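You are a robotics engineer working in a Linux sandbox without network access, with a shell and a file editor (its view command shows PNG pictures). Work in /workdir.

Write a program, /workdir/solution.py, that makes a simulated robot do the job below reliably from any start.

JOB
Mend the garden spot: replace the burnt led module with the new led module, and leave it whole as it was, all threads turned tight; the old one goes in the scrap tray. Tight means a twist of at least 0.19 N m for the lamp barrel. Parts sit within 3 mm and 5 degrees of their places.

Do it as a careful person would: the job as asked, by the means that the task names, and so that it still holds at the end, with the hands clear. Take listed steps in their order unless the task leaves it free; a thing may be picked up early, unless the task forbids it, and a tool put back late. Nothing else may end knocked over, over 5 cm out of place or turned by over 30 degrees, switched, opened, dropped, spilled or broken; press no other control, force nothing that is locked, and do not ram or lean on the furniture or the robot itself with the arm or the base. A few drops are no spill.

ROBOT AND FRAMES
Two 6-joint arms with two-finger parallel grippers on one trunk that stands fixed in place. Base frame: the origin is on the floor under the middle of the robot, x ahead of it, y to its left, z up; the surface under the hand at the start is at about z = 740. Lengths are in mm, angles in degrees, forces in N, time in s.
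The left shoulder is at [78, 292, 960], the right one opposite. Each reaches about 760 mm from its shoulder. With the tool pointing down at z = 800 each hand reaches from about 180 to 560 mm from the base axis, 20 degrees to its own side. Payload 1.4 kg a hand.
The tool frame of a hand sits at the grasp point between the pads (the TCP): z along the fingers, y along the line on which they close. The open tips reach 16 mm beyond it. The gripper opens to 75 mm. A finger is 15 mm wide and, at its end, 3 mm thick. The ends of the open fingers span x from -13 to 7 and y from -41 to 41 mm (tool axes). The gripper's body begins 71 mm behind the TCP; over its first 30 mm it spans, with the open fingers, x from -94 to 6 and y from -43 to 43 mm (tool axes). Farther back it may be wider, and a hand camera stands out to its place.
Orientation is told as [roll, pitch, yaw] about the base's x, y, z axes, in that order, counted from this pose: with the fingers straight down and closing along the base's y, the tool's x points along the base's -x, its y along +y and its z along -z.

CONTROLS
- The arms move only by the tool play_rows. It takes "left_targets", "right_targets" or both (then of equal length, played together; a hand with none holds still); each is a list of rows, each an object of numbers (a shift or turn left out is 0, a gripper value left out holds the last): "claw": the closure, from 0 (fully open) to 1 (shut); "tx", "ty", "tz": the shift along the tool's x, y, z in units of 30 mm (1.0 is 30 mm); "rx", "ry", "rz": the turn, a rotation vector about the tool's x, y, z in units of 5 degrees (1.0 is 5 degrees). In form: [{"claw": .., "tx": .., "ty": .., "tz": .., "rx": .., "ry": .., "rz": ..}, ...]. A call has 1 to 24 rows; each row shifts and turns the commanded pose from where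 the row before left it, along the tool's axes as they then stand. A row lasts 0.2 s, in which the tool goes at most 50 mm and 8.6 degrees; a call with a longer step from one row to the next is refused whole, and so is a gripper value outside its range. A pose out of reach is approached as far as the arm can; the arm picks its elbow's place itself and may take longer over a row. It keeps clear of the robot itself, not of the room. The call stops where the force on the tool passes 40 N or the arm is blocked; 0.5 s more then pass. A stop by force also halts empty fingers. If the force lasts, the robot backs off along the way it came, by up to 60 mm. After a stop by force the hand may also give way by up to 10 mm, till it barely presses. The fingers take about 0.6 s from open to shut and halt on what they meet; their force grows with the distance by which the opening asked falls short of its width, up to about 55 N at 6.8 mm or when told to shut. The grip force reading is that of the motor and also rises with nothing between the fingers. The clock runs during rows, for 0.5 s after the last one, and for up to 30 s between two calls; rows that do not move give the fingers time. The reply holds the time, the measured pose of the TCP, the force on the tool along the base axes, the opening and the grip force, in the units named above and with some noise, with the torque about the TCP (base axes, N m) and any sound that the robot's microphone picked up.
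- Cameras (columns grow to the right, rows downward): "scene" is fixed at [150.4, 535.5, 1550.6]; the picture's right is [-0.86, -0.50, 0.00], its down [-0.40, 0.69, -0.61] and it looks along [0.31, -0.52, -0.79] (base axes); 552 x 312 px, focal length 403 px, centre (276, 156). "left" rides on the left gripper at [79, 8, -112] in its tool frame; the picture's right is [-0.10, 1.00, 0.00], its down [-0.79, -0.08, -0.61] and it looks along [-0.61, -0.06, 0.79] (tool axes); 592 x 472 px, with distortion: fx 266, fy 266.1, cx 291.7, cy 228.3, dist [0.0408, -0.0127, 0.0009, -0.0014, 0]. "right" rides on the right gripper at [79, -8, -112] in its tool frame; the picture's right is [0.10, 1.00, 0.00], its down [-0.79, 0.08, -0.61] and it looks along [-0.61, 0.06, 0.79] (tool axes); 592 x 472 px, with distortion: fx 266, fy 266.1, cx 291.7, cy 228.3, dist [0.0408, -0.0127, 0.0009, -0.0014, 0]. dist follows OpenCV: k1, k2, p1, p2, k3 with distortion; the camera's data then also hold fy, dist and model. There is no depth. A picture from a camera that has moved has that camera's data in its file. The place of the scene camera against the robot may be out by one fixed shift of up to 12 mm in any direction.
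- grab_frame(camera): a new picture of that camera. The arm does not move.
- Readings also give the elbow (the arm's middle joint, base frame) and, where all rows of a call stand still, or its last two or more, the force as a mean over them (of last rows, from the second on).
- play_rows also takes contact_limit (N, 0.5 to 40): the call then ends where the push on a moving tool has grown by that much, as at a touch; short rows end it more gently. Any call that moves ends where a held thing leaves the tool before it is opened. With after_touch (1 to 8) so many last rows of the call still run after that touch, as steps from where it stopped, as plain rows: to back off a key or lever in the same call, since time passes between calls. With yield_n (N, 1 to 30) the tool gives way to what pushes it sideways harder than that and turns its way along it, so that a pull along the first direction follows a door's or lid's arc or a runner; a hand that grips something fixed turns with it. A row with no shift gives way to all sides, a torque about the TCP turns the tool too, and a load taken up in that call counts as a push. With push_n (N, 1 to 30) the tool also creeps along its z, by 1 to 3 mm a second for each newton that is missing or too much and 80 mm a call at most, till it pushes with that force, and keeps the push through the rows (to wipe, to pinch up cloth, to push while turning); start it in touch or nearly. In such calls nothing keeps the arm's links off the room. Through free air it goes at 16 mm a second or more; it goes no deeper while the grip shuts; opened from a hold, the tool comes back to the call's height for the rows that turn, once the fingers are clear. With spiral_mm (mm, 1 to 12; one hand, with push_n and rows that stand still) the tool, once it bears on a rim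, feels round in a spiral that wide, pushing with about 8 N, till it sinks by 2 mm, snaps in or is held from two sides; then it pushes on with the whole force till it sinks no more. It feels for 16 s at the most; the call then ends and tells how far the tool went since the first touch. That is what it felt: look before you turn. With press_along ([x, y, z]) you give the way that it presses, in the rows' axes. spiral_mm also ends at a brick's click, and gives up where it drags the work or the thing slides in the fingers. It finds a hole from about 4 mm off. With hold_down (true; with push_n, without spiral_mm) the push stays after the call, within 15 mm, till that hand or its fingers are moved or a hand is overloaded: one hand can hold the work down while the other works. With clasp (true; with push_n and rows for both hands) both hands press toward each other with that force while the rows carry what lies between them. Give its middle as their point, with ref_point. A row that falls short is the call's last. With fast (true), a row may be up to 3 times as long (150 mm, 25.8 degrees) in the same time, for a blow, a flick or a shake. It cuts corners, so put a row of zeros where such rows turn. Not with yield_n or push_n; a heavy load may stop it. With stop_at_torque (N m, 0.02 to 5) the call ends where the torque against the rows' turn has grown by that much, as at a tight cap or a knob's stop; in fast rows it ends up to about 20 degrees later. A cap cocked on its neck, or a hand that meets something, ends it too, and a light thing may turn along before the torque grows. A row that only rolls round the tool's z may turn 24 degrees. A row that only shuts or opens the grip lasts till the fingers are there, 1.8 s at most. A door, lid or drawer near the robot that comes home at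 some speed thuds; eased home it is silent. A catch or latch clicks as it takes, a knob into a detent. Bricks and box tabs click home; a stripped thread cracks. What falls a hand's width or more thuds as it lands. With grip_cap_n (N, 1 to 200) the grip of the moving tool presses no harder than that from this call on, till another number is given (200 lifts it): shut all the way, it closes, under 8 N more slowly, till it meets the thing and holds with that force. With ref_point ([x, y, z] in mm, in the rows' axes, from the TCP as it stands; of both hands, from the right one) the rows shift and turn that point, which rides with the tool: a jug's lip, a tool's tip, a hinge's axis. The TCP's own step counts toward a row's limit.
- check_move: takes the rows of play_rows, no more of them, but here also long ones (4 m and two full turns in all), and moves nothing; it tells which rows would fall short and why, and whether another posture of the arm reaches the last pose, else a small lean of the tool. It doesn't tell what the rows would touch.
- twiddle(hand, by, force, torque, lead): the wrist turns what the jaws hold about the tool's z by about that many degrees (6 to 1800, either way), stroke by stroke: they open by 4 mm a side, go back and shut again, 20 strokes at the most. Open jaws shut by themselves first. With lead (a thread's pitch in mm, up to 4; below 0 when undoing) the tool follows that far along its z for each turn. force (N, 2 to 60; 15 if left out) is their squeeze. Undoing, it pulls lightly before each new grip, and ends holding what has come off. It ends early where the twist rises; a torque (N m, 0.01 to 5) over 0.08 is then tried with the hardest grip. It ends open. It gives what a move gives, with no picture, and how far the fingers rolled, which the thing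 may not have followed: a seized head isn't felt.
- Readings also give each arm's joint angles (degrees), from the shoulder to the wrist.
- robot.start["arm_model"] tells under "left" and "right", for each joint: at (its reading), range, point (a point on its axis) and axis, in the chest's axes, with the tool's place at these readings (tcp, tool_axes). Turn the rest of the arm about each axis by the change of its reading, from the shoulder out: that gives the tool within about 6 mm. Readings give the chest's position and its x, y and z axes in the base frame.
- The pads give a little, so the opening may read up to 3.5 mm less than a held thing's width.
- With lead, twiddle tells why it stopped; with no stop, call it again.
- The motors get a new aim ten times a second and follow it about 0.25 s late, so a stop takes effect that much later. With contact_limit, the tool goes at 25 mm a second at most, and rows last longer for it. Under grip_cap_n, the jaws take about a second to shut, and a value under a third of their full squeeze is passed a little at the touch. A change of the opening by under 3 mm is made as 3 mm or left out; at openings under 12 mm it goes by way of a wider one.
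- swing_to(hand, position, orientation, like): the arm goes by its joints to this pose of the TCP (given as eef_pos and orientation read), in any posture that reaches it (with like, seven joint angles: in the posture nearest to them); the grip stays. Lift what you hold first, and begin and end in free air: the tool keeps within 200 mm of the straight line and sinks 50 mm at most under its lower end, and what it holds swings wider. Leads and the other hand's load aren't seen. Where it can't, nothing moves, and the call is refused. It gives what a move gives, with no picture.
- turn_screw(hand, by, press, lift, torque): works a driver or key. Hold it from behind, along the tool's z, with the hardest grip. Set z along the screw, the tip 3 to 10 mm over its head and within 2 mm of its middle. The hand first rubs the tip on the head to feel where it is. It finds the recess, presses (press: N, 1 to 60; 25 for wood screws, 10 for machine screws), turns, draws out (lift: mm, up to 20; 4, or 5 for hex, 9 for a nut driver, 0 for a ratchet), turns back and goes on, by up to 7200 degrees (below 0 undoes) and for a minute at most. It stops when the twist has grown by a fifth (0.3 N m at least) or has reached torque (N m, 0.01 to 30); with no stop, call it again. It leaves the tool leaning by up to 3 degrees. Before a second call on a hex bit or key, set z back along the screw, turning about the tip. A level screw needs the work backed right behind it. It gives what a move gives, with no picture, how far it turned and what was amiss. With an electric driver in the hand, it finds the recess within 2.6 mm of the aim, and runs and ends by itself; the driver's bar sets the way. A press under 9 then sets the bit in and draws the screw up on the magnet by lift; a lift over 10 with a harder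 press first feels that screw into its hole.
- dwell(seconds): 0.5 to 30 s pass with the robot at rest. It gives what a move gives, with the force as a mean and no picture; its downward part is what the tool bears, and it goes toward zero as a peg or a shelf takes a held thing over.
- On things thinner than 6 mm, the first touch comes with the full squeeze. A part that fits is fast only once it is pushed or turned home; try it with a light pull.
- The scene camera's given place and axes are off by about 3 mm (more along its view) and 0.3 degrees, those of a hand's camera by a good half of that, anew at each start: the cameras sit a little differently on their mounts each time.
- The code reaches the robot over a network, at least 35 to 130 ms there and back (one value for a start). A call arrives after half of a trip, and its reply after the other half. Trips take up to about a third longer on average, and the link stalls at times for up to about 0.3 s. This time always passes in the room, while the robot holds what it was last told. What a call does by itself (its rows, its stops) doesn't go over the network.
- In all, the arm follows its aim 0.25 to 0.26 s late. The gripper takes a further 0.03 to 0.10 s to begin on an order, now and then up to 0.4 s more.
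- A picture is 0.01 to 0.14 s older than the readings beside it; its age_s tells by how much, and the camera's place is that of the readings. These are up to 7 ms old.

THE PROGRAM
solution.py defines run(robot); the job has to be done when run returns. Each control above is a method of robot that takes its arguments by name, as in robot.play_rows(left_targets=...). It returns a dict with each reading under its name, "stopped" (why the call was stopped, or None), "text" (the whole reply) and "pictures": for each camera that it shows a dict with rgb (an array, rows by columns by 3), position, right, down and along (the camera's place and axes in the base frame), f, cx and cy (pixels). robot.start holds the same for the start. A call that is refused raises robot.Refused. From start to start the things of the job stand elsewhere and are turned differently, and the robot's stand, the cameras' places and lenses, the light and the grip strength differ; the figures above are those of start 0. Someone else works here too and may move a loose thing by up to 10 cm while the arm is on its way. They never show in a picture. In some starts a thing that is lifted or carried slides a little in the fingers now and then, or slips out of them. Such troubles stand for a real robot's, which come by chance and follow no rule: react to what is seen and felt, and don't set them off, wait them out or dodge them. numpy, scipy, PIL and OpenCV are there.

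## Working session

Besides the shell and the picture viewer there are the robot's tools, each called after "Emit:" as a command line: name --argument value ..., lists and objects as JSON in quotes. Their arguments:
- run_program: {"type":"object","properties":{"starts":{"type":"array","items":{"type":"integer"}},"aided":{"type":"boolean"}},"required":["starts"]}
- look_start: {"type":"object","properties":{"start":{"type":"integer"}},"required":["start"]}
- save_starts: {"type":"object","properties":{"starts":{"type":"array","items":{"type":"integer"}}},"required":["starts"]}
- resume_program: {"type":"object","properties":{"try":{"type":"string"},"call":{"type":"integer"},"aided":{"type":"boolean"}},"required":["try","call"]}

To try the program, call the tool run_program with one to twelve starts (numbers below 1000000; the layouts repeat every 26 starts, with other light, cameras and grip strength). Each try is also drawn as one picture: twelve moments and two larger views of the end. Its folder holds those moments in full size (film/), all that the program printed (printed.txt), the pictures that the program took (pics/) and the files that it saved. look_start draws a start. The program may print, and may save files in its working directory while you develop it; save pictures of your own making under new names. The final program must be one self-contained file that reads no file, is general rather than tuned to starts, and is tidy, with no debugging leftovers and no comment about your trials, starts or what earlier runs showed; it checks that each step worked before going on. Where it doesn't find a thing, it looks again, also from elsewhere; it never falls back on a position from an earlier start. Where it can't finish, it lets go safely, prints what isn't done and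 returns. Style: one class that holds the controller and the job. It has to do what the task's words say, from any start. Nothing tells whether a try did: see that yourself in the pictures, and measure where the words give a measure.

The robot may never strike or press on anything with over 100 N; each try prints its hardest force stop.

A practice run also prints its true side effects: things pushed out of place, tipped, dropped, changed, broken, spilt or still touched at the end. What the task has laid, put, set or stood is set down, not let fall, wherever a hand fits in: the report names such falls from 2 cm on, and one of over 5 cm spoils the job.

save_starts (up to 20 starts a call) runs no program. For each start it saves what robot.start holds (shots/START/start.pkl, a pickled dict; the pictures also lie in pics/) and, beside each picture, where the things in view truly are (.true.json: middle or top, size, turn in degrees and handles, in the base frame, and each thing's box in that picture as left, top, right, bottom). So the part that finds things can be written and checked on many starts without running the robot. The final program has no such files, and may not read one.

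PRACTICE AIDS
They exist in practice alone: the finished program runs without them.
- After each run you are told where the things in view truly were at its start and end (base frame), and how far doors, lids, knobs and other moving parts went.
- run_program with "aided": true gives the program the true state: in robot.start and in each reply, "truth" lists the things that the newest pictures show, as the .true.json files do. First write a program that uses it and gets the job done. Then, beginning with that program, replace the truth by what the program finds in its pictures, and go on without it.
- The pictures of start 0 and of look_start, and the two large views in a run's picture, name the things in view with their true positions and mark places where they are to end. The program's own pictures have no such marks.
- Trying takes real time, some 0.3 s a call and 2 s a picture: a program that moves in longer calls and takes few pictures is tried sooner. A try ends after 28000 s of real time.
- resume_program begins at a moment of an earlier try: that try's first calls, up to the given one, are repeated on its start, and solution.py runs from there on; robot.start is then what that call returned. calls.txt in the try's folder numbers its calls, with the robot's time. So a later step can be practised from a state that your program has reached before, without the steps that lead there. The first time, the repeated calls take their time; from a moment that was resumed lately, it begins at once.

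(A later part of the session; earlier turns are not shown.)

```bash
cd /workdir/dev; sed -n 312,532p control.py
```

```text
        if share > 0.65:
            self.mount[hand] = inv(fingers) @ self.mount[hand]
        return share > 0.65

    def spot_lamp(self, view):
        """Searches a view for the lamp with its barrel on."""
        best = None, 80, 0
        for place in scan(view, SHAPES['barrel'], np.array([430, 20, TABLE + THREAD_END]), 300):
            barrel, _, share = fit_shape(view, SHAPES['barrel'], pose(place), [15, 15, 15, 4, 4, 1], (8, 4, 3))
            for yaw in range(-80, 90, 20) if share > 0.5 else ():
                found = fit_shape(view, WHOLE_LAMP, barrel @ pose([0, 0, -THREAD_END], [0, 0, yaw]),
                                  [15, 15, 15, 4, 4, 15], (16, 8, 4, 3))
                if found[1] > best[1] and found[2] > 0.7:
                    best = found
        return best[0]

    def find_lamp(self, hand):
        """Looks for the lamp from one place after another and ties the hand to it."""
        side = 1 if hand == 'left' else -1
        mounted = False
        for x, y, heading in [(280, 140, 20), (270, 60, 30), (330, 200, 45), (230, 120, 0), (350, 100, 10)]:
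            self.move(hand, fingertips_at([x, side * y, 985], -side * heading, 5), step=35)
            view = self.snapshot(hand)
            mounted = mounted or self.calibrate_mount(hand, view)
            seen = self.spot_lamp(self.posed(hand, view))
            if seen is not None and mounted:
                if self.lamp is None:
                    self.lamp = pose([*seen[:2, 3], TABLE], [0, 0, turn_of(seen[:3, :3])[2]])
                    self.places = {name: raised(self.lamp, PARTS[name]['seat']) for name in ('burnt led', 'optics')}
                    self.places['barrel'] = raised(self.lamp, THREAD_END)
                alike = seen[:3, 0] @ self.lamp[:3, 0] > 0
                self.adopt(hand, seen if alike else seen @ pose(turn=[0, 0, 180]))
                return
        raise RuntimeError('the lamp was not found')

    def calibrate_arm(self, hand):
        """Looks at the lamp in several postures, to learn the errors of the joints."""
        bearing = self.bearing(hand, self.on_lamp(0))
        back = -apply(pose(turn=[0, 0, bearing]), np.array([1.0, 0, 0]))
        for away, height, swing, least in [(90, 190, 0, 10), (50, 160, 40, 0), (50, 160, -40, 0), (25, 145, 0, 20)]:
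            goals = (fingertips_at(self.on_lamp(height) + away * back, bearing + swing, lean)
                     for lean in range(least, 41, 5))
            goal = next((goal for goal in goals if self.reaches(hand, [goal])), None)
            if goal is not None:
                self.move(hand, goal, step=30)
                self.look(hand, doubt=2)
        if len(self.sightings[hand]) < 3:
            raise RuntimeError('the lamp was lost from sight')

    def measure(self, view, name, guesses, doubt, reaches=(10, 5, 3)):
        """The pose of a part near one of some guesses, or None if the view doesn't show it there.

        The doubt tells how far off the guesses may be: sideways, in height and in tilt.
        """
        spread = np.r_[np.repeat(doubt, [2, 1, 2]), 0.01]
        ground = 'floor' if 'led' in name else 'ground'
        fits = [fit_shape(view, SHAPES[name], guess, spread, reaches, self.scene(without=name), ground)
                for guess in guesses]
        place, count, share = max(fits, key=lambda found: found[1] * found[2] ** 2)
        return place if count >= 18 and share > 0.6 else None

    def search(self, view, name, around, radius):
        """The pose of a part that stands near a place, or None."""
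        place = self.measure(view, name, [pose(around)], (10, 2, 1))
        ground = 'floor' if 'led' in name else 'ground'
        level = np.r_[around[:2], TABLE + 2]
        for centre in scan(view, SHAPES[name], level, radius, ground) if place is None else ():
            place = self.measure(view, name, [pose(centre)], (10, 2, 1), (6, 4, 3))
            if place is not None:
                break
        return place

    def views(self, hand, around, height):
        """Views of a place on the table, first from close by and then from other sides."""
        for above, swing, shift in [(height, 0, (0, 0)), (190, 0, (0, 0)), (190, 40, (0, 0)), (190, -40, (0, 0)),
                                    (190, 0, (0, 110)), (190, 0, (0, -110)), (190, 0, (-110, 0))]:
            point = np.r_[around[:2] + shift, TABLE]
            heading = self.bearing(hand, point) + swing
            back = -apply(pose(turn=[0, 0, heading]), np.array([1.0, 0, 0]))
            goals = (fingertips_at(point + away * back + above * UP, heading, lean)
                     for lean, away in [(0, 15), (10, 30), (20, 50), (25, 90), (25, 150)])
            goal = next((goal for goal in goals if self.reaches(hand, [goal])), None)
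            if goal is not None:
                self.travel(hand, goal)
                yield self.look(hand)

    def locate(self, hand, name, around):
        """Looks for a part near a place."""
        for view in self.views(hand, around, max(110, around[2] - TABLE + PARTS[name]['height'] + 40)):
            place = self.search(view, name, around, 200)
            if place is not None:
                self.places[name] = turned(place, heading_of(self.places.get(name, place)), place[:3, 3])
                return
        raise RuntimeError(f'the {name} was not found')

    def spot_tray(self, view):
        """The middle of the red scrap tray's floor, or None unless the view shows most of the tray."""
        red = plan_view(view, GRID + 16 * UP)['red'].astype(np.uint8)
        count, labels, stats, _ = cv2.connectedComponentsWithStats(red)
        areas = stats[1:, cv2.CC_STAT_AREA] * CELL ** 2
        if count < 2 or areas.max() < 10000:
            return None
        outline = cv2.convexHull(GRID[labels == areas.argmax() + 1][:, :2].astype(np.float32))
        middle, size, _ = cv2.minAreaRect(outline)
        return np.r_[middle, TABLE + TRAY_FLOOR] if min(size) > 105 and 125 < max(size) < 185 else None

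    def find_tray(self, hand, around):
        for view in self.views(hand, around, 150):
            self.tray = self.spot_tray(view)
            if self.tray is not None:
                return
        raise RuntimeError('the scrap tray was not found')

    def in_front_of(self, hand):
        return np.r_[self.chain[hand]['point'][0, :2] + [350, 0], TABLE + TRAY_FLOOR]

    # ------------------------------------------------------------ handling parts

    @staticmethod
    def opening(name):
        return min(OPEN, PARTS[name]['width'] + 22)

    @staticmethod
    def hover(name):
        """How far over its grasp the hand is clear of a part."""
        return PARTS[name]['height'] - PARTS[name]['grip_at'] + 15

    def heading_at(self, hand, name, point, lean, margin=10, room=ROOM_TO_PLAN, wishes=()):
        """A heading, if possible a wished one, with which the hand can grip and lift a part at a point."""
        part = PARTS[name]
        obstacles = rim_points(self.scene(without=name))
        if norm(point[:2] - self.lamp[:2, 3]) < 30:
            obstacles = obstacles[norm(obstacles[:, :2] - point[:2], axis=1) > 40]
        lift = max(TABLE + part['mouth'] + CLEAR - point[2], self.hover(name))
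        for heading in [*wishes, *self.bearing(hand, point) + np.array([0, 25, -25, 50, -50, 80, -80])]:
            goal = fingertips_at(point + part['grip_at'] * UP, heading, lean)
            if (clearance(goal, self.opening(name), obstacles) > margin
                    and self.reaches(hand, [goal, raised(goal, lift)], room)):
                return heading
        return None

    def lean_for(self, hand, name, *points):
        """A lean with which the hand can handle a part at each point, if possible with a well bent elbow."""
        for room, most in [(ROOM_TO_SPARE, 25), (ROOM_TO_PLAN, 40)]:
            for lean in range(0, most + 1, 5):
                if all(self.heading_at(hand, name, point, lean, room=room) is not None for point in points):
                    return lean
        raise RuntimeError(f'the {name} is out of reach')

    def over_lamp(self, place):
        return norm(place[:2, 3] - self.lamp[:2, 3]) < 6

    def grip(self, hand, name, destination):
        """Grips a part where it stands, in a way that also serves at its destination."""
        part = PARTS[name]
        mounted = self.over_lamp(self.places[name])
        if mounted:
            self.places[name] = raised(self.lamp, part['seat'])
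        point = self.places[name][:3, 3]
        self.lean = self.lean_for(hand, name, point, destination)
        goal = fingertips_at(point + part['grip_at'] * UP, self.heading_at(hand, name, point, self.lean), self.lean)
        self.set_gap(hand, self.opening(name))
        self.travel(hand, raised(goal, self.hover(name)))
        for heights in ([16, 11], [7, 3, 0], None, None):
            view = self.look(hand)
            place = self.places[name] if mounted else self.measure(view, name, [self.places[name]], (5, 1.5, 1))
            if place is None:
                raise RuntimeError(f'the {name} is no longer where it was')
            self.places[name] = place
            aim = pose(place[:3, 3] - point) @ goal
            if heights:
                self.glide(hand, aim, heights)
            elif self.close_to(hand, aim, part['within']):
                break
            else:
                self.settle(hand, aim, 0.8 * part['within'])
        self.squeeze(hand, name, part['squeeze'])
        hold = inv(self.tool(hand)) @ self.places.pop(name)
        hold[1, 3] = 0
        self.held[hand] = name, hold

    def held_place(self, hand):
        return self.tool(hand) @ self.held[hand][1]

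    def check_hold(self, hand):
        """Makes sure that the part is still in the fingers; if not, it is taken to lie below them."""
        name, _ = self.held[hand]
        if not self.grips(hand, name):
            self.places[name] = pose([*self.held_place(hand)[:2, 3], TABLE])
            del self.held[hand]
            self.set_gap(hand, self.opening(name))
            raise RuntimeError(f'the {name} slipped out of the fingers')

    def see_held(self, hand):
        """Measures anew how the held part sits in the fingers; gives the view, noting if it showed the part."""
        view = self.look(hand)
        self.check_hold(hand)
        name, hold = self.held[hand]
        tool = self.tool(hand)
        slides = np.arange(0, PARTS[name]['height'] - PARTS[name]['grip_at'], 7)
        for tilts, doubt in [([0], (3, 2, 1.5)), ([0, -8, 8, -16, 16], (3, 3, 3))]:
            guesses = [raised(tool @ pose(turn=[0, tilt, 0]) @ hold, -slide) for slide in slides for tilt in tilts]
            place = self.measure(view, name, guesses, doubt)
            if place is not None:
                self.held[hand] = name, inv(tool) @ place
                break
        return dict(view, shows_part=place is not None)

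    def carrying(self, hand, point, heading):
        """The tool pose, at a heading, that holds the part upright with its foot at a point."""
        place = self.held_place(hand)
        foot = place[:3, 3]
        tool = displaced(self.tool(hand), np.r_[0, 0, 0, np.degrees(np.cross(place[:3, 2], UP))], foot)
        return pose(point - foot) @ turned(tool, heading - heading_of(tool), foot)

    def lift(self, hand):
        """Draws the held part straight up, and off the lamp if it is on it."""
        name, hold = self.held[hand]
        place, start = self.held_place(hand), self.tool(hand)
        rise = TABLE + PARTS[name]['mouth'] + CLEAR - place[2, 3] if self.over_lamp(place) else 22
        self.move(hand, raised(start, 14), raised(start, 14), step=3)
```

```bash
cd /workdir/dev; cat vision.py
```

```text
"""Mends the garden spot: barrel off, optics off, led swapped, optics on, barrel on and tight.

The hand cameras fit edge models of the parts. The clamped lamp base is the reference against
which each arm is calibrated. Lengths are in mm; heights of parts count from their feet.
"""
import cv2
import numpy as np
from numpy.linalg import inv, norm
from scipy.ndimage import gaussian_filter1d
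from scipy.optimize import least_squares
from scipy.spatial import ConvexHull

TABLE = 740.0
UP = np.array([0.0, 0.0, 1.0])
FINGERS_DOWN = np.diag([-1.0, 1.0, -1.0, 1.0])


# ---------------------------------------------------------------- geometry

def pose(position=(0, 0, 0), turn=(0, 0, 0)):
    """Homogeneous transform from a position and a rotation vector in degrees."""
    result = np.eye(4)
    result[:3, :3] = cv2.Rodrigues(np.radians(turn))[0]
    result[:3, 3] = position
    return result


def turn_of(matrix):
    return np.degrees(cv2.Rodrigues(np.array(matrix, float))[0].ravel())


def frame(position, axes):
    """Homogeneous transform from a position and three axes."""
    return pose(position, turn_of(np.transpose(axes)))


def difference(to, start):
    """Shift and turn, along the outer axes, that lead from one pose to another."""
    return np.r_[to[:3, 3] - start[:3, 3], turn_of(to[:3, :3] @ start[:3, :3].T)]


def displaced(start, change, pivot=None):
    """The pose after a shift and a turn about a pivot (else its origin), along the outer axes."""
    pivot = start[:3, 3] if pivot is None else pivot
    return pose(pivot + change[:3], change[3:]) @ pose(-pivot) @ start


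def raised(start, by):
    return pose(by * UP) @ start


def turned(start, degrees, pivot):
    return displaced(start, np.array([0, 0, 0, 0, 0, degrees]), pivot)


def apply(transform, points):
    return points @ transform[:3, :3].T + transform[:3, 3]


def unit(vectors):
    return vectors / np.maximum(norm(vectors, axis=-1, keepdims=True), 1e-12)


# ---------------------------------------------------------------- what things look like

COLOURS = {
    'ground': [(35, 75, 58), (170, 170, 158)], 'mat': [(35, 75, 58)], 'hand': [(55, 55, 53)],
    'floor': [(35, 75, 58), (170, 145, 50), (150, 45, 38)],
    'steel': [(125, 125, 120)], 'screw': [(145, 145, 140)], 'clamp': [(150, 122, 38)],
    'fins': [(45, 46, 45)], 'thread': [(150, 150, 148)], 'seat': [(100, 100, 93)],
    'ring': [(175, 167, 137)], 'socket': [(70, 70, 66)], 'copper rim': [(115, 75, 45)], 'copper': [(80, 60, 28)],
    'black': [(22, 23, 22)], 'reflector': [(165, 165, 152)], 'lens': [(100, 130, 142)],
    'scorched': [(90, 68, 48)], 'white': [(170, 170, 162), (95, 95, 90)], 'soot': [(50, 30, 12)],
    'phosphor': [(170, 145, 30), (95, 80, 12)]}
MUTE_BRIGHTNESS = np.eye(3) - 0.2


def cylinder(radius, low, high, top, side=None, x=0.0, y=0.0):
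    return np.array([x, y, radius]), low, high, top, side or top


def block(half_width, ends, low, high, top, side):
    near, far = sorted(ends)
    corners = [[half_width, near], [half_width, far], [-half_width, far], [-half_width, near]]
    return np.array(corners), low, high, top, side


BASE = [block(49.6, (-74.75, 74.75), 0, 11.9, 'steel', 'ground'), cylinder(29.8, 11.9, 50.3, 'fins'),
        cylinder(22.1, 50.3, 60.3, 'seat', 'thread'), cylinder(17.4, 60.3, 63.2, 'ring'),
        cylinder(15.2, 63.1, 63.25, 'socket'),
        *[block(21.05, (30.5 * s, 57.5 * s), 11.9, 30.3, 'clamp', 'clamp') for s in (-1, 1)],
        *[block(12, (74.75 * s, 97 * s), 0, 4, 'steel', 'ground') for s in (-1, 1)],
        *[cylinder(3.5, 30.3, 33.7, 'screw', x=x, y=y) for x in (-11, 11) for y in (-46.2, 46.2)]]
SHAPES = {
    'barrel': [cylinder(26.8, 0, 40, 'copper'), cylinder(27.3, 40, 68.5, 'copper'),
               cylinder(26.7, 68, 70, 'copper rim'), cylinder(18.3, 69.9, 70.05, 'black')],
    'optics': [cylinder(21.45, 0, 37, 'reflector'), cylinder(21.45, 37, 46, 'lens'),
               cylinder(21.45, 46, 58, 'black')],
    'burnt led': [cylinder(14, 2.6, 11.4, 'scorched'), cylinder(9.1, 13.7, 13.9, 'white'),
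                  cylinder(7, 13.8, 13.95, 'soot')],
    'new led': [cylinder(14.15, 2.6, 11.5, 'white'), cylinder(9, 13.6, 13.8, 'white'),
                cylinder(7.05, 13.7, 13.85, 'phosphor')]}
WHOLE_LAMP = BASE + [(section, low + 52, high + 52, *looks) for section, low, high, *looks in SHAPES['barrel']]
CAMERA_HULL = ConvexHull([(x, y, z) for x in (0, 105) for y in (-32, 32) for z in (-150, -88)]).equations
FINGER_OUTLINE = np.array([[-34.8, 0, -25], [-19.2, 0, 0], [-5.6, 0, 16], [6, 0, 16],
                           [6, 2.7, 16], [6, 7.6, -10.8], [6, 17.7, -35]], float)


def hand_hulls(gap):
    """Plane equations of convex pieces that enclose the hand, in the tool frame."""
    inner = gap / 2
    pieces = [[(x, s * (inner + y), z) for x, y, z in
               [(7, -0.5, 16), (-7, -0.5, 17), (7, 4, 15), (7, 0, -70), (-72, 0, -70), (7, 28, -62),
                (-60, 20, -70)]] for s in (-1, 1)]
    pieces.append([(x, y, z) for x in (-90, 9) for y in (-70, 70) for z in (-170, -62)])
    return [ConvexHull(np.array(piece, float)).equations for piece in pieces]


# ---------------------------------------------------------------- ray casting

def project(view, points):
    """Pixels of points given in the base frame."""
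    seen = apply(inv(view['camera']), points)
    x, y = np.moveaxis(seen[..., :2] / np.maximum(seen[..., 2:], 1), -1, 0)
    k1, k2, p1, p2, k3 = view['dist']
    r = np.minimum(x * x + y * y, 3)
    gain = 1 + r * (k1 + r * (k2 + r * k3))
    return np.stack([view['f'] * (x * gain + 2 * p1 * x * y + p2 * (r + 2 * x * x)) + view['cx'],
                     view['fy'] * (y * gain + p1 * (r + 2 * y * y) + 2 * p2 * x * y) + view['cy']], -1)


def in_picture(view, pixels):
    return ((pixels > 5) & (pixels < np.array(view['rgb'].shape[1::-1]) - 6)).all(-1)


def sample(image, pixels):
    pixels = pixels.astype(np.float32)
    return cv2.remap(image, pixels[..., 0], pixels[..., 1], cv2.INTER_LINEAR,
                     borderMode=cv2.BORDER_REPLICATE)


def hit_planes(origin, rays, planes):
    """Where rays enter and leave the space behind all planes."""
    slope = rays @ planes[:, :3].T
    reach = -(planes @ np.r_[origin, 1]) / np.where(abs(slope) < 1e-9, 1e-9, slope)
    entering = slope <= -1e-9
    return np.where(entering, reach, -np.inf).max(1), np.where(entering, np.inf, reach).min(1)


def hit_prism(origin, rays, section, low, high):
    """Where rays meet an upright prism, and whether they do so on one of its ends."""
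    end_in, end_out = hit_planes(origin, rays, np.array([[0, 0, 1, -high], [0, 0, -1, low]]))
    if section.ndim == 1:
        offset = origin[:2] - section[:2]
        a, b = (rays[:, :2] ** 2).sum(1) + 1e-12, rays[:, :2] @ offset
        square = b * b - a * (offset @ offset - section[2] ** 2)
        root = np.sqrt(np.maximum(square, 0))
        side_in, side_out = np.where(square > 0, (-b - root) / a, np.inf), (root - b) / a
    else:
        normals = (np.roll(section, -1, 0) - section)[:, ::-1] * [1, -1]
        planes = np.c_[normals, np.zeros(len(section)), -(normals * section).sum(1)]
        side_in, side_out = hit_planes(origin, rays, planes)
    depth = np.maximum(end_in, side_in)
    return np.where((depth < np.minimum(end_out, side_out)) & (depth > 0), depth, np.inf), end_in > side_in


def cast(view, scene, rays, ground):
    """Depth, running number of the prism, and material at which each ray ends."""
    eye = view['camera'][:3, 3]
    depth, owner = np.full(len(rays), np.inf), np.full(len(rays), -1)
    material = np.full(len(rays), ground, object)
    prisms = [(place, prism) for place, shape in scene for prism in shape]
    for number, (place, (section, low, high, top, side)) in enumerate(prisms):
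        reach, on_end = hit_prism(apply(inv(place), eye), rays @ place[:3, :3], section, low, high)
        nearer = reach < depth
        depth[nearer], owner[nearer] = reach[nearer], number
        material[nearer & on_end], material[nearer & ~on_end] = top, side
    for planes in view['hulls']:
        enter, leave = hit_planes(eye, rays, planes)
        nearer = (enter > 0) & (enter < np.minimum(leave, depth))
        depth[nearer], owner[nearer], material[nearer] = enter[nearer], -1, 'hand'
    return depth, owner, material


def along_line(corners, step):
    """Points and tangents spread over a polyline, leaving out its corners."""
    rows = [[*(a + share * (b - a)), *unit(b - a)] for a, b in zip(corners, corners[1:])
            for share in np.linspace(0, 1, max(1, int(norm(b - a) / step)) + 2)[1:-1]]
    return np.array(rows)


def contour(prism, eye, step):
    """Points and tangents on those edges of a prism that may show from the eye."""
    section, low, high = prism[:3]
    if section.ndim == 1:
        angles = np.linspace(0, 2 * np.pi, max(12, int(2 * np.pi * section[2] / step)), endpoint=False)
        cos, sin, zero = np.cos(angles), np.sin(angles), 0 * angles
        loop = np.c_[section[0] + section[2] * cos, section[1] + section[2] * sin, zero, -sin, cos, zero]
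        away = eye[:2] - section[:2]
        angles = np.arctan2(away[1], away[0]) + np.array([-1, 1]) * np.arccos(min(1, section[2] / norm(away)))
        posts = section[:2] + section[2] * np.c_[np.cos(angles), np.sin(angles)]
    else:
        loop, posts = along_line(np.pad(section[[0, 1, 2, 3, 0]], [(0, 0), (0, 1)]), step), section
    edges = [loop + [0, 0, z, 0, 0, 0] for z in ([high, low] if high - low > 1 else [high])]
    if high - low > 2 * step:
        edges += [along_line(np.array([[*post, low], [*post, high]]), step) for post in posts]
    return np.vstack(edges)


def contrast(first, second):
    """The changes of log colour that may be met when crossing from one material to another."""
    steps = [np.log(np.add(b, 12) / np.add(a, 12)) for a in COLOURS[first] for b in COLOURS[second]]
    return np.resize(np.array(steps) @ MUTE_BRIGHTNESS, (6, 3))


def visible_edges(view, scene, ground):
    """Points, tangents and contrasts of the edges that the first body of a scene shows."""
    place, shape = scene[0]
    eye = view['camera'][:3, 3]
    step = norm(eye - place[:3, 3]) / 80
    pieces = [contour(prism, apply(inv(place), eye), step) for prism in shape]
    prism_of = np.repeat(np.arange(len(shape)), [len(piece) for piece in pieces])
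    points, tangents = np.hsplit(np.vstack(pieces), 2)
    rays = apply(place, points) - eye
    pixel = unit(np.cross(rays, tangents @ place[:3, :3].T)) * norm(rays, axis=1)[:, None] / view['f']
    fan = np.vstack([rays + k * pixel for k in (0, -0.3, 0.3, -2.2, 2.2)])
    depth, owner, material = (result.reshape(5, -1) for result in cast(view, scene, fan, ground))
    keep = ((depth[0] > 1 - 1 / norm(rays, axis=1)) & (owner[1:3] == prism_of).any(0)
            & (material[1] != material[2]) & (material[1:3] == material[3:5]).all(0))
    pairs = list(zip(material[1, keep], material[2, keep]))
    table = {pair: contrast(*pair) for pair in set(pairs)}
    return points[keep], tangents[keep], np.array([table[pair] for pair in pairs]).reshape(-1, 6, 3)


def finger_edges(gap):
    """Points, tangents and contrasts of the fingers' outlines, in the tool frame."""
    outline = FINGER_OUTLINE + [0, gap / 2, 0]
    edges = np.vstack([along_line(outline, 1.5), along_line(outline[::-1] * [1, -1, 1], 1.5)])
    contrasts = np.array([contrast(other, 'hand')[0] for other in ('mat', 'steel', 'clamp')])
    return edges[:, :3], edges[:, 3:], np.tile(contrasts, (len(edges), 1, 1))


# ---------------------------------------------------------------- fitting models to pictures

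def likeness(changes, contrasts):
    """How well measured changes of log colour (edge, sample, rgb) match the expected ones."""
    along = np.einsum('nsc,nkc->nsk', changes, unit(contrasts))
    full = np.take_along_axis(norm(contrasts, axis=2), along.argmax(2), 1)
    size = along.max(2)
    aligned = size / np.maximum(norm(changes, axis=2), 1e-6)
    return np.clip(size / (0.6 * full + 0.02), 0, 1.2) * np.clip((aligned - 0.45) / 0.35, 0, 1)


def edge_normals(view, place, points, tangents):
    """Pixels of edge points and the directions, in the picture, in which contrasts are counted."""
    world = apply(place, points)
    pixels = project(view, world)
    along = unit(project(view, world + 0.1 * tangents @ place[:3, :3].T) - pixels)
    return pixels, along[:, ::-1] * [-1, 1]


def colour_steps(view, pixels, normals, contrasts, reach):
    """Offsets along the normals at which the colour steps as expected, and their scores."""
    offsets = np.arange(-reach - 4, reach + 4.01, 0.5)
    lines = pixels[:, None] + offsets[:, None] * normals[:, None]
    along = (normals[:, ::-1] * [1, -1])[:, None]
    profile = np.mean([sample(view['rgb'], lines + k * along) for k in (-1.3, 0, 1.3)], 0)
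    slope = 2 * gaussian_filter1d(profile, 1.8, axis=1, order=1)
    level = gaussian_filter1d(profile, 3, axis=1) + 12
    score = likeness(3.5 * (slope / level) @ MUTE_BRIGHTNESS, contrasts)[:, 1:-1]
    strength = norm(slope @ MUTE_BRIGHTNESS, axis=2)
    before, here, after = strength[:, :-2], strength[:, 1:-1], strength[:, 2:]
    peak = (here >= before) & (here > after) & (abs(offsets[1:-1]) <= reach) & (score > 0.2)
    exact = offsets[1:-1] + 0.25 * (before - after) / np.minimum(before - 2 * here + after, -1e-9)
    return np.where(peak, exact, 0), np.where(peak, score, 0)


def fit(view, edges_at, guess, spread, reaches, pivot=None):
    """Moves a model onto the picture's edges, held to the guess by the spread (mm and degrees).

    Returns the pose, the number of edge points that agree and their share of the visible ones.
    """
    prior = np.diag(1 / np.square(spread))
    change = np.zeros(6)
    for reach in reaches:
        place = displaced(guess, change, pivot)
        points, tangents, contrasts = edges_at(place)
        pixels, normals = edge_normals(view, place, points, tangents)
        shown = in_picture(view, pixels)
        if shown.sum() < 15:
            return guess, 0, 0.0
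        points, contrasts, pixels, normals = points[shown], contrasts[shown], pixels[shown], normals[shown]
        offsets, scores = colour_steps(view, pixels, normals, contrasts, reach)
        nudged = [project(view, apply(displaced(guess, change + small, pivot), points))
                  for small in 0.01 * np.eye(6)]
        jacobian = 100 * ((np.array(nudged) - pixels) * normals).sum(2).T
        step = np.zeros(6)
        for width in np.geomspace(reach / 2, max(0.6, reach / 8), 8):
            support = scores * np.exp(-0.5 * ((offsets - (jacobian @ step)[:, None]) / width) ** 2)
            target, support = offsets[np.arange(len(points)), support.argmax(1)], support.max(1)
            weighted = jacobian.T * support / (support + 0.15) / (1 + width) ** 2
            step = np.linalg.solve(weighted @ jacobian + prior, weighted @ target - prior @ change)
        change += step
    agree = (support > 0.05) & (abs(target - jacobian @ step) < 1.2)
    return displaced(guess, change, pivot), int(agree.sum()), float(agree.mean())


def fit_shape(view, shape, guess, spread, reaches, others=(), ground='ground', pivot=None):
    return fit(view, lambda place: visible_edges(view, [(place, shape), *others], ground),
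               guess, spread, reaches, pivot)


def scan(view, shape, centre, radius, ground='ground', count=5):
    """The likeliest places of an upright round shape on the level through a centre."""
    eye = view['camera'][:3, 3]
    height = eye[2] - centre[2]
    model = pose([eye[0] + 0.7 * height, eye[1], centre[2]])
    points, tangents, contrasts = visible_edges(dict(view, hulls=[]), [(model, shape)], ground)
    sideways = unit(np.cross(apply(model, points) - eye, tangents)) * height / 100
    steps = np.arange(-radius, radius + 1, height / 90)
    places = (centre + np.stack(np.meshgrid(steps, steps, [0]), -1)).reshape(-1, 3)
    places = places[in_picture(view, project(view, places))][:32000]
    if not len(places):
        return []
    ahead = unit((places - eye) * [1, 1, 0])
    axes = np.stack([ahead, np.cross(UP, ahead), np.broadcast_to(UP, ahead.shape)], 1)
    image = np.log(cv2.GaussianBlur(view['rgb'], (0, 0), 1) + 12) @ MUTE_BRIGHTNESS.astype(np.float32)
    first, second = (sample(image, project(view, np.einsum('nk,pkc->npc', points + s * sideways, axes) + places))
                     for s in (-1, 1))
    score = likeness(second - first, contrasts).mean(0)
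    best = []
    for _ in range(count):
        best.append(places[score.argmax()])
        score[norm(places - best[-1], axis=1) < 20] = -1
    return best


def plan_view(view, points):
    """Which of a grid of points look green, red and yellow."""
    pixels = project(view, points)
    red, green, blue = np.moveaxis(sample(cv2.GaussianBlur(view['rgb'], (0, 0), 1), pixels) + 5, -1, 0)
    shown = in_picture(view, pixels)
    return {'green': shown & (green > 1.22 * red) & (green > blue),
            'red': shown & (red > 1.9 * green) & (green < 1.4 * blue),
            'yellow': shown & (green > 1.9 * blue) & (red > green) & (red < 1.5 * green)}
```

```bash
cd /workdir/runs; ls 032_start2004 033_start202; grep -c . 032_start2004/calls.txt; cat 032_start2004/printed.txt; cat ../dev/harness.py; cat ../dev/full.py; cat ../dev/mk.sh; grep -il "out of reach" 0{29,30,33}_start*/trace.txt | wc -l
```

```text
032_start2004:
calls.txt
film
film.png
pics
printed.txt
solution.py

033_start202:
c121.pkl
c149.pkl
c182.pkl
c224.pkl
c263.pkl
c302.pkl
c351.pkl
c42.pkl
calls.txt
film
film.png
log.pkl
pics
printed.txt
solution.py
trace.txt
345
Trouble: the optics was not found.
Trouble: the optics was not found.
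Trouble: the optics was not found.
Trouble: the optics was not found.
Trouble: the optics was not found.
Not done: put the optics back; screw the barrel on tight.


# ================= dev harness
import pickle, time, sys
np.set_printoptions(precision=2, suppress=True, linewidth=220)
class Log:
    def __init__(s, robot):
        s.r=robot; s.start=robot.start; s.Refused=robot.Refused; s.f=open('log.pkl','wb'); s.n=0; s.truth={}; s.tline=''
        pickle.dump(('start',{},robot.start),s.f); s.eat(robot.start)
    def eat(s,r):
        for t in r.get('truth') or []:
            if 'centre' in t: s.truth[t['name']]=t
    def __getattr__(s,name):
        def call(**kw):
            r=getattr(s.r,name)(**kw); s.n+=1
            pickle.dump((name,kw,r),s.f); s.f.flush()
            old=dict(s.truth); s.eat(r)
            ch=[t for k,t in s.truth.items() if k in old and (old[k]['centre']!=t['centre'] or old[k]['tilt']!=t['tilt'])]
            if ch: print('      truth',' '.join('%s%s t%d y%d|'%(t['name'].split()[-1 if 'burnt' not in t['name'] and 'tray' not in t['name'] else 0],[int(v) for v in t['centre']],t['tilt'],t['yaw']) for t in ch))
            if name!='grab_frame':
                x=[l for l in r['text'].split('\n') if l and not l.startswith(('left_','right_','left joints','right joints','chest','clock','truth','stopped in','stops so far'))]
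                if x or r['stopped']: print('      #%d'%s.n,name,x,(r['stopped'] or '')[:90])
            return r
        return call
    def note(s,**kw):
        pickle.dump(('note',kw,{}),s.f); s.f.flush()
def brief(v):
    if isinstance(v,np.ndarray) and v.shape==(4,4): return '%s/%.1f'%(v[:3,3].round(1),np.degrees(np.arccos(min(1,abs(v[2,2])))))
    if isinstance(v,dict): return '{}'
    if isinstance(v,(tuple,list)): return '('+','.join(map(brief,v))+')'
    if isinstance(v,float): return '%.2f'%v
    return str(v)
def trace(name,before=False):
    f=getattr(LampMender,name,None)
    if f is None: return
    def g(self,*a,**k):
        if before: print('> %s %s t=%.0f #%d'%(name,brief(a),self.reading['clock'],self.robot.n))
        r=f(self,*a,**k)
        if not before or r is not None: print('   %s %s -> %s'%(name,brief(a),brief(r)))
        return r
    setattr(LampMender,name,g)
_fit_shape=fit_shape; LASTFIT=[None]; FITS=[]
def fit_shape(view,shape,guess,*a,**k):
    r=_fit_shape(view,shape,guess,*a,**k); FITS.append(r); LASTFIT[0]=(r[1],round(r[2],2),difference(r[0],guess)); return r
_look=LampMender.look
def look(self,hand,*a,**k):
    t0=self.tool(hand); v=_look(self,hand,*a,**k); t=self.tool(hand)
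    print('   look #%d %s %s %s %s at %s surprise %s F %s gap %.1f'%(self.robot.n,hand,LASTFIT[0][0],LASTFIT[0][1],'' if v['located'] else 'NOT LOCATED',brief(pose(-self.lamp[:3,3])@t),difference(t,t0).round(1),self.reading[hand+'_contact_force'],self.gap(hand)))
    self.robot.note(kind='look',hand=hand,camera=v['camera'],tool=t,gap=self.gap(hand),lamp=self.lamp,places=dict(self.places),held=dict(self.held),located=v['located'],angles=self.angles(hand),truth=dict(self.robot.truth)); return v
LampMender.look=look
_measure=LampMender.measure
def measure(self,view,name,guess,*a,**k):
    del FITS[:]; r=_measure(self,view,name,guess,*a,**k); b=max(FITS,key=lambda f:f[1]*f[2]**2)
    print('   measure',name,None if r is None else brief(pose(-self.lamp[:3,3])@r),b[1],round(b[2],2),difference(b[0],guess[0]).round(1)); return r
LampMender.measure=measure
_settle=LampMender.settle
def settle(self,hand,goal,*a,**k):
    n=self.robot.n; _settle(self,hand,goal,*a,**k); print('   settle',self.robot.n-n,difference(self.tool(hand),goal).round(1))
LampMender.settle=settle
_glide=LampMender.glide
def glide(self,hand,goal,heights,*a,**k):
    r=_glide(self,hand,goal,heights,*a,**k); print('   glide',np.round(heights),difference(self.tool(hand),raised(goal,heights[-1])).round(1)); return r
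LampMender.glide=glide
_swing=LampMender.swing
def swing(self,hand,middle,angle,**k):
    r=_swing(self,hand,middle,angle,**k)
    if self.gap(hand)<60: report(self,hand,'swung %.0f'%angle)
    return r
LampMender.swing=swing
_feel=LampMender.feel_in
def feel_in(self,hand):
    report(self,hand,'FEEL'); _feel(self,hand); report(self,hand,'felt')
LampMender.feel_in=feel_in
_th=LampMender.twist_home
def twist_home(self,hand,*a):
    n=self.robot.n; r=_th(self,hand,*a); report(self,hand,'twist_home %s %d'%(r,self.robot.n-n)); return r
LampMender.twist_home=twist_home
for n in ('grip','lift','set_down','locate','release','find_lamp','calibrate_arm','unscrew','screw_on','enter','lower_barrel','take_off','scrap_burnt_led','put_in','close_lamp','find_tray','start_over','withdraw'): trace(n,True)
for n in ('parking_spot','lean_for','calibrate_mount','spot_tray','stroke_range','line_up','sink','surrounded_by'): trace(n)
def checkpoint(name):
    f=getattr(LampMender,name)
    def g(self,*a,**k):
        save(self,'c%d.pkl'%self.robot.n); return f(self,*a,**k)
    setattr(LampMender,name,g)
for n in ('take_off','scrap_burnt_led','put_in','close_lamp','screw_on'): checkpoint(n)
def save(m,name): pickle.dump({k:v for k,v in m.__dict__.items() if k not in('robot','reading')},open(name,'wb')); print('SAVED',name,'at',m.robot.n)
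def restore(robot,name):
    m=LampMender.__new__(LampMender); m.__dict__.update(pickle.load(open(name,'rb'))); m.robot=robot; m.reading=robot.start; return m
def report(m,h,tag=''):
    r=m.reading; print('   ',tag,'t=%.0f'%r['clock'],brief(pose(-m.lamp[:3,3])@m.tool(h)),'yaw %.1f'%np.degrees(np.arctan2(-m.tool(h)[0,1],m.tool(h)[1,1])),'F',r[h+'_contact_force'],'T',r[h+'_torque'],r[h+'_finger_gap'],r[h+'_grasp_force'])
def run(robot):
    import traceback
    out=sys.stdout; sys.stdout=open('trace.txt','w')
    robot=Log(robot); m=LampMender(robot); end='?'
    try: m.mend(); end='ENDED'
    except Exception as e: traceback.print_exc(file=sys.stdout); end='FAILED %s'%e
    sys.stdout.close(); sys.stdout=out
    T=open('trace.txt').read().split('\n')
    c=lambda a,b='': sum(a in l and l.endswith(b) for l in T)
    print(end,robot.n,'| feel',c('FEEL'),'lineup-',c('line_up','False'),'sink-',c('sink','False'),'ground-',c('surrounded','False'),'none',c('measure','') and c(' None '),[l for l in T if l.startswith(('Trouble','Not done','The lamp'))])
#!/bin/bash
cd /workdir/dev; cat vision.py control.py harness.py $1 > ../solution.py; python -m pyflakes ../solution.py 2>/dev/null | grep -v redefinition; python -c "import ast;ast.parse(open('../solution.py').read())"
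0
```

```bash
cd /workdir/runs; cat ../dev/fullinj.py; cat ../dev/x10.py; head -c 1500 035_start2004/printed.txt
```

```text
# tests of the recovery: the fingers are eased open for a moment during a lift
INJECT={'optics':[(14,15),None,(14,14)],'burnt led':[(14,8)],'new led':[(14,8)],'barrel':[None,(14,18)]}
_glide2=LampMender.glide
def glide(self,hand,goal,heights,*a,**k):
    if hand in self.held and sys._getframe(1).f_code.co_name=='lift':
        name=self.held[hand][0]; todo=INJECT[name].pop(0) if INJECT[name] else None
        if todo:
            print('INJECT',name,todo)
            self.set_gap(hand,PARTS[name]['width']+4)
            self.move(hand,raised(goal,sum(todo)))
            self.play(hand,[self.command[hand]]*2,1.0,grip_cap_n=PARTS[name]['squeeze'])
            heights=[h for h in heights if h>sum(todo)] or [sum(todo)+4]
    return _glide2(self,hand,goal,heights,*a,**k)
LampMender.glide=glide
def run(robot):
    import traceback
    out=sys.stdout; sys.stdout=open('trace.txt','w')
    robot=Log(robot); m=LampMender(robot); end='?'
    try: m.mend(); end='ENDED'
    except Exception as e: traceback.print_exc(file=sys.stdout); end='FAILED %s'%e
    sys.stdout.close(); sys.stdout=out
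    T=open('trace.txt').read().split('\n')
    c=lambda a,b='': sum(a in l and l.endswith(b) for l in T)
    print(end,robot.n,'| feel',c('FEEL'),'lineup-',c('line_up','False'),'sink-',c('sink','False'),'ground-',c('surrounded','False'),'none',c('measure','') and c(' None '),[l for l in T if l.startswith(('Trouble','Not done','The lamp'))])
import random
def run(robot):
    out=sys.stdout; sys.stdout=open('trace.txt','w')
    robot=Log(robot); m=LampMender(robot); rnd=random.Random(int(abs(robot.start['left_eef_pos'][0]*1000+robot.start['right_eef_pos'][1]*10)))
    inner=robot.r; arm=[None]
    class Drop:
        start=inner.start; Refused=inner.Refused
        def __getattr__(s,name):
            def call(**kw):
                rows=kw.get('left_targets')
                if name=='play_rows' and arm[0] and rows and len(rows)>8:
                    moving=[i for i,w in enumerate(rows[:-3]) if abs(w['tx'])+abs(w['ty'])+abs(w['tz'])>0.1]
                    k=rnd.choice(moving); rows=[dict(w) for w in rows[:k+3]]; rows[k]['claw']=1-(PARTS[arm[0]]['width']+4)/75
                    arm[0]=None; r=inner.play_rows(left_targets=rows); s.where='row %d/%d'%(k,len(kw['left_targets'])); raise RuntimeError('dropped')
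                return getattr(inner,name)(**kw)
            return call
    d=robot.r=Drop()
    def drop(name,to,height):
        m.fetch('left',name,m.on_lamp(PARTS[name]['seat'])); arm[0]=name
        try: m.bring('left',to(),height)
        except RuntimeError: pass
        m.reading=robot.dwell(seconds=3); m.held={}
        m.command['left']=m.read_pose('left'); m.aim['left']=m.tool('left'); m.target['left']=m.angles('left'); m.trim['left']*=0
        hand=m.tool('left')[:3,3]-m.lamp[:3,3]
        m.set_gap('left',75); m.rest('left'); m.look('left'); m.reading=robot.dwell(seconds=1); robot.grab_frame(camera='scene')
        T=robot.truth; keys={'optics':('beam reflector','daylight lens','honeycomb louvre'),'barrel':('lamp barrel',),'new led':('led module',)}[name]
        print(name,d.where,'hand',hand.round(),' '.join('%s%s t%d'%(k.split()[-1][:4],(np.array(T[k]['centre'])-np.r_[lamp,740]).round(),T[k]['tilt']) for k in keys),file=out)
        t=T[keys[0]]; m.places[name]=pose(np.r_[np.array(t['centre'][:2])-lamp+m.lamp[:2,3],TABLE])
        return t
    m.survey(); lamp=np.array(robot.truth['lamp barrel']['centre'][:2])
    try:
        t=drop('new led',lambda:m.on_lamp(0)+[-110,60,0],36)
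        if t['tilt']<5: drop('new led',lambda:m.on_lamp(0)+[0,220,0],36)
        del m.places['new led']
    except Exception as e: print('led',repr(e),file=out)
    t=drop('barrel',lambda:m.parking_spot('left','barrel'),36)
    if norm(np.array(t['centre'][:2])-lamp)<8: m.take_off('barrel')
    drop('optics',lambda:m.parking_spot('left','optics'),36)
start t=249.7 gap 42.4 f 27 [461.5, 49.2, 856.9] [0.0, -12.1, -32.4] refl[-3. -6.  6.] t0 y-90 lens[ -8.  -6. -17.] t0 y-90 louv[-10.  -6. -27.] t0 y-90 None
row t=250.5 gap 42.4 f 26 [461.6, 48.8, 865.1] [0.0, -12.2, -32.4] refl[-3. -6.  6.] t0 y-90 lens[ -8.  -6. -17.] t0 y-90 louv[-10.  -6. -26.] t0 y-90 None
row t=251.3 gap 42.4 f 27 [452.4, 69.4, 866.6] [-0.1, -10.7, -29.9] refl[-3. -5.  6.] t1 y-88 lens[ -8.  -6. -16.] t1 y-88 louv[-10.  -6. -27.] t1 y-88 None
row t=252.1 gap 43.2 f 0 [447.6, 87.1, 867.1] [0.0, -10.8, -27.2] refl[ 8. -7. 50.] t19 y-79 lens[10. -2. 24.] t12 y-97 louv[-1. -5. 10.] t9 y-83 None
row t=253.4 gap 42.0 f 29 [443.9, 104.5, 868.2] [0.0, -11.4, -24.1] refl[ 52. -37.  91.] t93 y-175 lens[140.  81.  92.] t0 y165 louv[-0. -5.  9.] t10 y-80 None
row t=254.2 gap 42.0 f 29 [437.9, 122.9, 868.0] [0.0, -11.0, -21.5] refl[ 41. -51.  93.] t93 y-175 lens[124.  71.  96.] t0 y165 louv[-1. -4.  9.] t10 y-77 None
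row t=255.0 gap 42.0 f 28 [433.1, 141.5, 868.3] [-0.1, -11.2, -18.6] refl[ 34. -66.  95.] t93 y-175 lens[110.  60.  99.] t0 y165 louv[-1. -5. 10.] t10 y-75 None
row t=255.8 gap 42.0 f 29 [427.9, 158.7, 868.6] [0.3, -11.0, -15.9] refl[ 27. -81.  96.] t93 y-175 lens[ 98.  49. 102.] t0 y165 louv[-1. -4.  9.] t10 y-72 None
row t=256.6 gap 42.0 f 29 [423.5, 177.0, 869.3] [0.1, -11.1, -12.7] refl[ 24. -97.  97.] t93 y-175 lens[ 87.  36. 105.] t0 y165 louv[-1. -4.  9.] t10 y-68 None
```

```bash
cd /workdir/runs; head -c 1500 034_start2004/printed.txt; echo; sed -n 138,160p 032_start2004/calls.txt | cut -c1-200; grep -n "#[0-9]* play_rows" 033_start202/trace.txt | cut -c1-260 | head -20
```

```text
lifted t=248.0 gap 42.4 f 28 head -32 refl[-13.  -4.  12.] t1 y-90 lens[-20.  -3. -10.] t1 y-90 louv[-22.  -3. -21.] t1 y-91
0 t=249.9 gap 42.4 f 27 head -28 refl[-14.  -5.  11.] t1 y-85 lens[-21.  -4. -11.] t1 y-86 louv[-23.  -4. -22.] t1 y-86
0 t=251.1 gap 42.0 f 26 head -23 refl[-16.  -6.  10.] t1 y-77 lens[-21.  -4. -12.] t1 y-79 louv[-24.  -4. -22.] t1 y-80
0 t=252.3 gap 42.0 f 27 head -18 refl[-16.  -7.  11.] t0 y-72 lens[-21.  -6. -12.] t0 y-74 louv[-24.  -6. -22.] t0 y-75
1 t=254.0 gap 41.6 f 28 head -22 refl[-14.  -4.  10.] t1 y-73 lens[-20.  -3. -12.] t1 y-77 louv[-23.  -3. -22.] t1 y-78
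1 t=255.2 gap 41.6 f 28 head -27 refl[-13.  -3.  10.] t1 y-77 lens[-20.  -3. -12.] t1 y-81 louv[-23.  -2. -22.] t1 y-82
1 t=256.4 gap 41.6 f 28 head -31 refl[-13.  -2.  11.] t1 y-81 lens[-20.  -2. -11.] t1 y-85 louv[-22.  -1. -21.] t1 y-86
2 t=257.6 gap 41.6 f 28 head -27 refl[-13.  -5.  10.] t1 y-78 lens[-19.  -4. -12.] t1 y-82 louv[-22.  -4. -21.] t1 y-82
2 t=258.9 gap 41.6 f 28 head -23 refl[-13.  -5.  11.] t1 y-73 lens[-20.  -6. -12.] t1 y-77 louv[-22.  -4. -22.] t1 y-78
2 t=260.1 gap 41.6 f 28 head -18 refl[-14.  -6.  10.] t1 y-68 lens[-20.  -7. -12.] t1 y-72 louv[-23.  -5. -22.] t1 y-73
3 t=261.3 gap 41.6 f 28 head -22 refl[-14.  -4.  10.] t1 y-73 lens[-20.  -4. -12.] t1 y-77 louv[-23.  -4. -22.] t1 y-78
3 t=262.5 gap 41.6 f 28 head -27 refl[-13.  -3.  10.] t1 y-77 lens[-20.  -3. -12.] t1 y-81 louv[-23.  -2. -22.] t1 y-82
3 t=263.7 gap 41.6 f 28 head -31 refl[-12.  -2.  11.] t
138 248.4 s dwell
139 248.5 s grab_frame
140 252.6 s play_rows
141 253.8 s dwell
142 253.9 s grab_frame
143 257.2 s play_rows
144 258.6 s play_rows
145 259.9 s play_rows
146 261.1 s dwell
147 261.2 s grab_frame
148 263.8 s play_rows
149 266.0 s play_rows
150 268.4 s play_rows
151 269.5 s play_rows
152 275.0 s play_rows
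153 276.4 s play_rows
154 277.6 s dwell
155 277.7 s grab_frame
156 278.8 s play_rows
157 280.0 s play_rows
158 281.2 s dwell
159 281.3 s grab_frame
160 282.5 s play_rows
114:      #145 play_rows [] stopped in row 5 (left hand): the force on the tool changed by as much as was asked; the c
141:      #174 play_rows ['heard: thud'] stopped in row 11 (right hand): the held thing left the tool; the commanded pose is now th
187:      #213 play_rows [] stopped in row 6 (right hand): the force on the tool changed by as much as was asked; the 
285:      #296 play_rows [] stopped in row 4 (left hand): the force on the tool changed by as much as was asked; the c
379:      #403 play_rows [] stopped in row 12 (left hand): the torque grew by the amount asked; the commanded pose is 
```

```bash
cd /workdir/runs; cat 0{29,30,33}_start*/trace.txt | grep "^ *#[0-9]* " | sed -E 's/#[0-9]+//; s/[0-9]+(\.[0-9]+)?/N/g' | cut -c1-220 | sort | uniq -c | sort -rn | head -20
```

```text
    110        play_rows [] stopped in row N (left hand): the force on the tool changed by as much as was asked; the c
     32        play_rows [] stopped in row N (left hand): the torque grew by the amount asked; the commanded pose is 
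     21        play_rows [] stopped in row N (right hand): the force on the tool changed by as much as was asked; the 
      4        play_rows [] stopped in row N (left hand): the torque grew by the amount asked; the commanded pose is n
      1        play_rows [] stopped in row N (right hand): the held thing left the tool; the commanded pose is now the
      1        play_rows ['heard: thud'] stopped in row N (right hand): the held thing left the tool; the commanded pose is now th
```

```bash
cd /workdir/runs; grep -l "held thing left" 0{29,30,33}_start*/trace.txt; for f in $(grep -l "held thing left" 0{29,30,33}_start*/trace.txt); do echo == $f; grep -B12 -A16 "held thing left" $f | cut -c1-200; done
```

```text
030_start108/trace.txt
033_start202/trace.txt
== 030_start108/trace.txt
   set_down (left,[416. 244. 740.],green) -> True
SAVED c152.pkl at 152
> scrap_burnt_led () t=263 #152
> grip (right,burnt led,[ 519.52 -186.42  744.  ]) t=265 #153
   lean_for (right,burnt led,[414.68 110.55 800.  ],[ 519.52 -186.42  744.  ]) -> 25
   look #158 right 338 0.88  at [  0.1  -1.1 107. ]/26.0 surprise [ 0.5  1.   1.5  0.1 -0.2  0.2] F [-2.3, -1.6, -0.2] gap 49.9
   glide [16 11] [-2.3 -2.4  0.  -0.7  0.4 -0.1]
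   look #162 right 346 0.86  at [-4.5 -5.5 96.4]/24.2 surprise [ 0.4 -0.1  0.3 -0.   0.   0.1] F [-1.6, -2.9, -0.9] gap 49.9
   glide [7 3 0] [ 0.5  0.5  1.8  0.1 -0.1  0.1]
   look #167 right 369 0.87  at [-2.2 -1.8 86.7]/25.1 surprise [-0.1  0.6 -0.2 -0.1 -0.   0. ] F [-0.6, 0.3, 1.3] gap 49.9
   settle 1 [ 0.3  0.6  0.4 -0.  -0.  -0. ]
   look #170 right 367 0.87  at [-2.7 -2.3 85. ]/25.0 surprise [-0.5  0.1 -0.5  0.   0.   0.1] F [0.4, 0.6, 0.6] gap 49.9
      #171 play_rows [] stopped in row 2 (right hand): the held thing left the tool; the commanded pose is now the
> lift (right) t=288 #171
      truth burnt[410, 93, 816] t0 y-90|
      truth burnt[410, 93, 838] t0 y-90|
   glide [34.] [ 0.1  0.  -2.2 -0.1  0.1 -0. ]
   look #175 right 345 0.88  at [ -3.1  -3.4 114.8]/24.8 surprise [-0.4 -0.9 -0.7  0.   0.3  0. ] F [0.7, 1.5, -1.0] gap 26.6
   measure burnt led [-0.2  0.1 91.6]/0.4 52 0.85 [ 0.6  0.7  0.5 -0.1  0.   0. ]
> find_tray (right,[ 519.52 -186.42  744.  ]) t=292 #175
      truth burnt[492, -203, 896] t14 y-125|
   look #178 right 43 0.67 NOT LOCATED at [  75.3 -303.6  168.3]/10.5 surprise [-0.  -0.  -0.1  0.   0.   0. ] F [-1.3, -0.1, 0.6] gap 26.6
   spot_tray ({}) -> [ 524.05 -183.83  744.  ]
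> set_down (right,[ 524.05 -183.83  744.  ],red) t=299 #178
      truth burnt[525, -195, 793] t0 y-126|
      truth burnt[526, -195, 793] t0 y-126|
   look #181 right 0 0.0 NOT LOCATED at [ 103.9 -296.5   65.6]/24.7 surprise [ 0.3  0.1 -0.1  0.   0.   0. ] F [-0.3, -0.1, 0.5] gap 26.6
   measure burnt led [ 107.9 -295.5   42.6]/0.3 41 0.66 [-0.4  0.   0.2  0.2 -0.1 -0. ]
   surrounded_by ({},red,[ 524.05 -183.83  744.  ],26.00) -> True
== 033_start202/trace.txt
   glide [7 3 0] [ 0.5  0.1  0.4  0.2 -0.3  0. ]
   look #163 right 426 0.89  at [ 1.1  1.5 85. ]/0.4 surprise [ 0.7  1.5 -0.7  0.2  0.2  0.2] F [0.1, -1.5, 1.6] gap 50.1
   settle 3 [ 0.2  0.9 -0.   0.2 -0.   0.2]
   look #168 right 427 0.92  at [ 0.6  0.6 85.2]/0.4 surprise [ 0.4 -0.3 -0.1  0.2  0.1  0. ] F [-1.4, -1.2, -0.5] gap 50.1
> lift (right) t=295 #169
      truth burnt[359, -8, 818] t0 y-90|
      truth burnt[359, -7, 840] t0 y-90|
   glide [34.] [-0.2  0.2 -0.6 -0.1  0.1  0.1]
   look #173 right 440 0.93  at [ -0.6  -0.6 117.4]/0.3 surprise [-0.5 -1.2 -0.9 -0.  -0.  -0.2] F [1.8, 0.2, -0.3] gap 26.9
   measure burnt led [-1.  -0.8 93.7]/0.2 66 0.78 [-0.1 -0.   1.3  0.3 -0.2  0. ]
> find_tray (right,[ 332.38 -238.31  744.  ]) t=299 #173
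      truth burnt[326, -127, 747] t0 y-65|
      #174 play_rows ['heard: thud'] stopped in row 11 (right hand): the held thing left the tool; the commanded pose is now th
   look #176 right 261 0.9  at [ -36.7 -161.5  149.3]/0.6 surprise [ 0.7  1.5 -2.4  0.7 -0.3  0.3] F [0.7, -0.8, 0.2] gap 0.0
   spot_tray ({}) -> [ 328.35 -232.59  744.  ]
> set_down (right,[ 328.35 -232.59  744.  ],red) t=304 #176
   look #179 right 195 0.89  at [ -41.4 -225.6   68.9]/0.6 surprise [ 1.2  3.2  4.3 -0.8  0.2 -0.3] F [0.6, 0.3, 0.0] gap 0.0
Trouble: the burnt led slipped out of the fingers.
> start_over () t=310 #180
SAVED c182.pkl at 182
> scrap_burnt_led () t=312 #182
> locate (right,burnt led,[ 328.54 -228.73  740.  ]) t=313 #183
   look #186 right 199 0.89  at [ -57.5 -231.3  123.3]/0.7 surprise [-0.1 -1.1 -3.   0.6  0.1  0.1] F [1.8, 0.6, -0.5] gap 50.1
   measure burnt led None 1 0.02 [-2.   3.5 -0.  -0.  -0.  -0. ]
   measure burnt led [ -35.5 -120.3    1.9]/0.0 22 0.79 [-1.3 -1.2 -0.1  0.  -0.   0. ]
> grip (right,burnt led,[ 328.35 -232.59  744.  ]) t=316 #186
   lean_for (right,burnt led,[ 335.14 -123.24  741.89],[ 328.35 -232.59  744.  ]) -> 0
   look #190 right 146 0.99  at [ -35.3 -119.6   50.2]/0.4 surprise [ 0.9  0.2  1.7 -0.4  0.1  0.1] F [-1.2, 0.0, 0.9] gap 50.1
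   measure burnt led [ -35.4 -119.6    1.9]/0.2 89 0.97 [ 0.1  0.7 -0.   0.1 -0.1  0. ]
```

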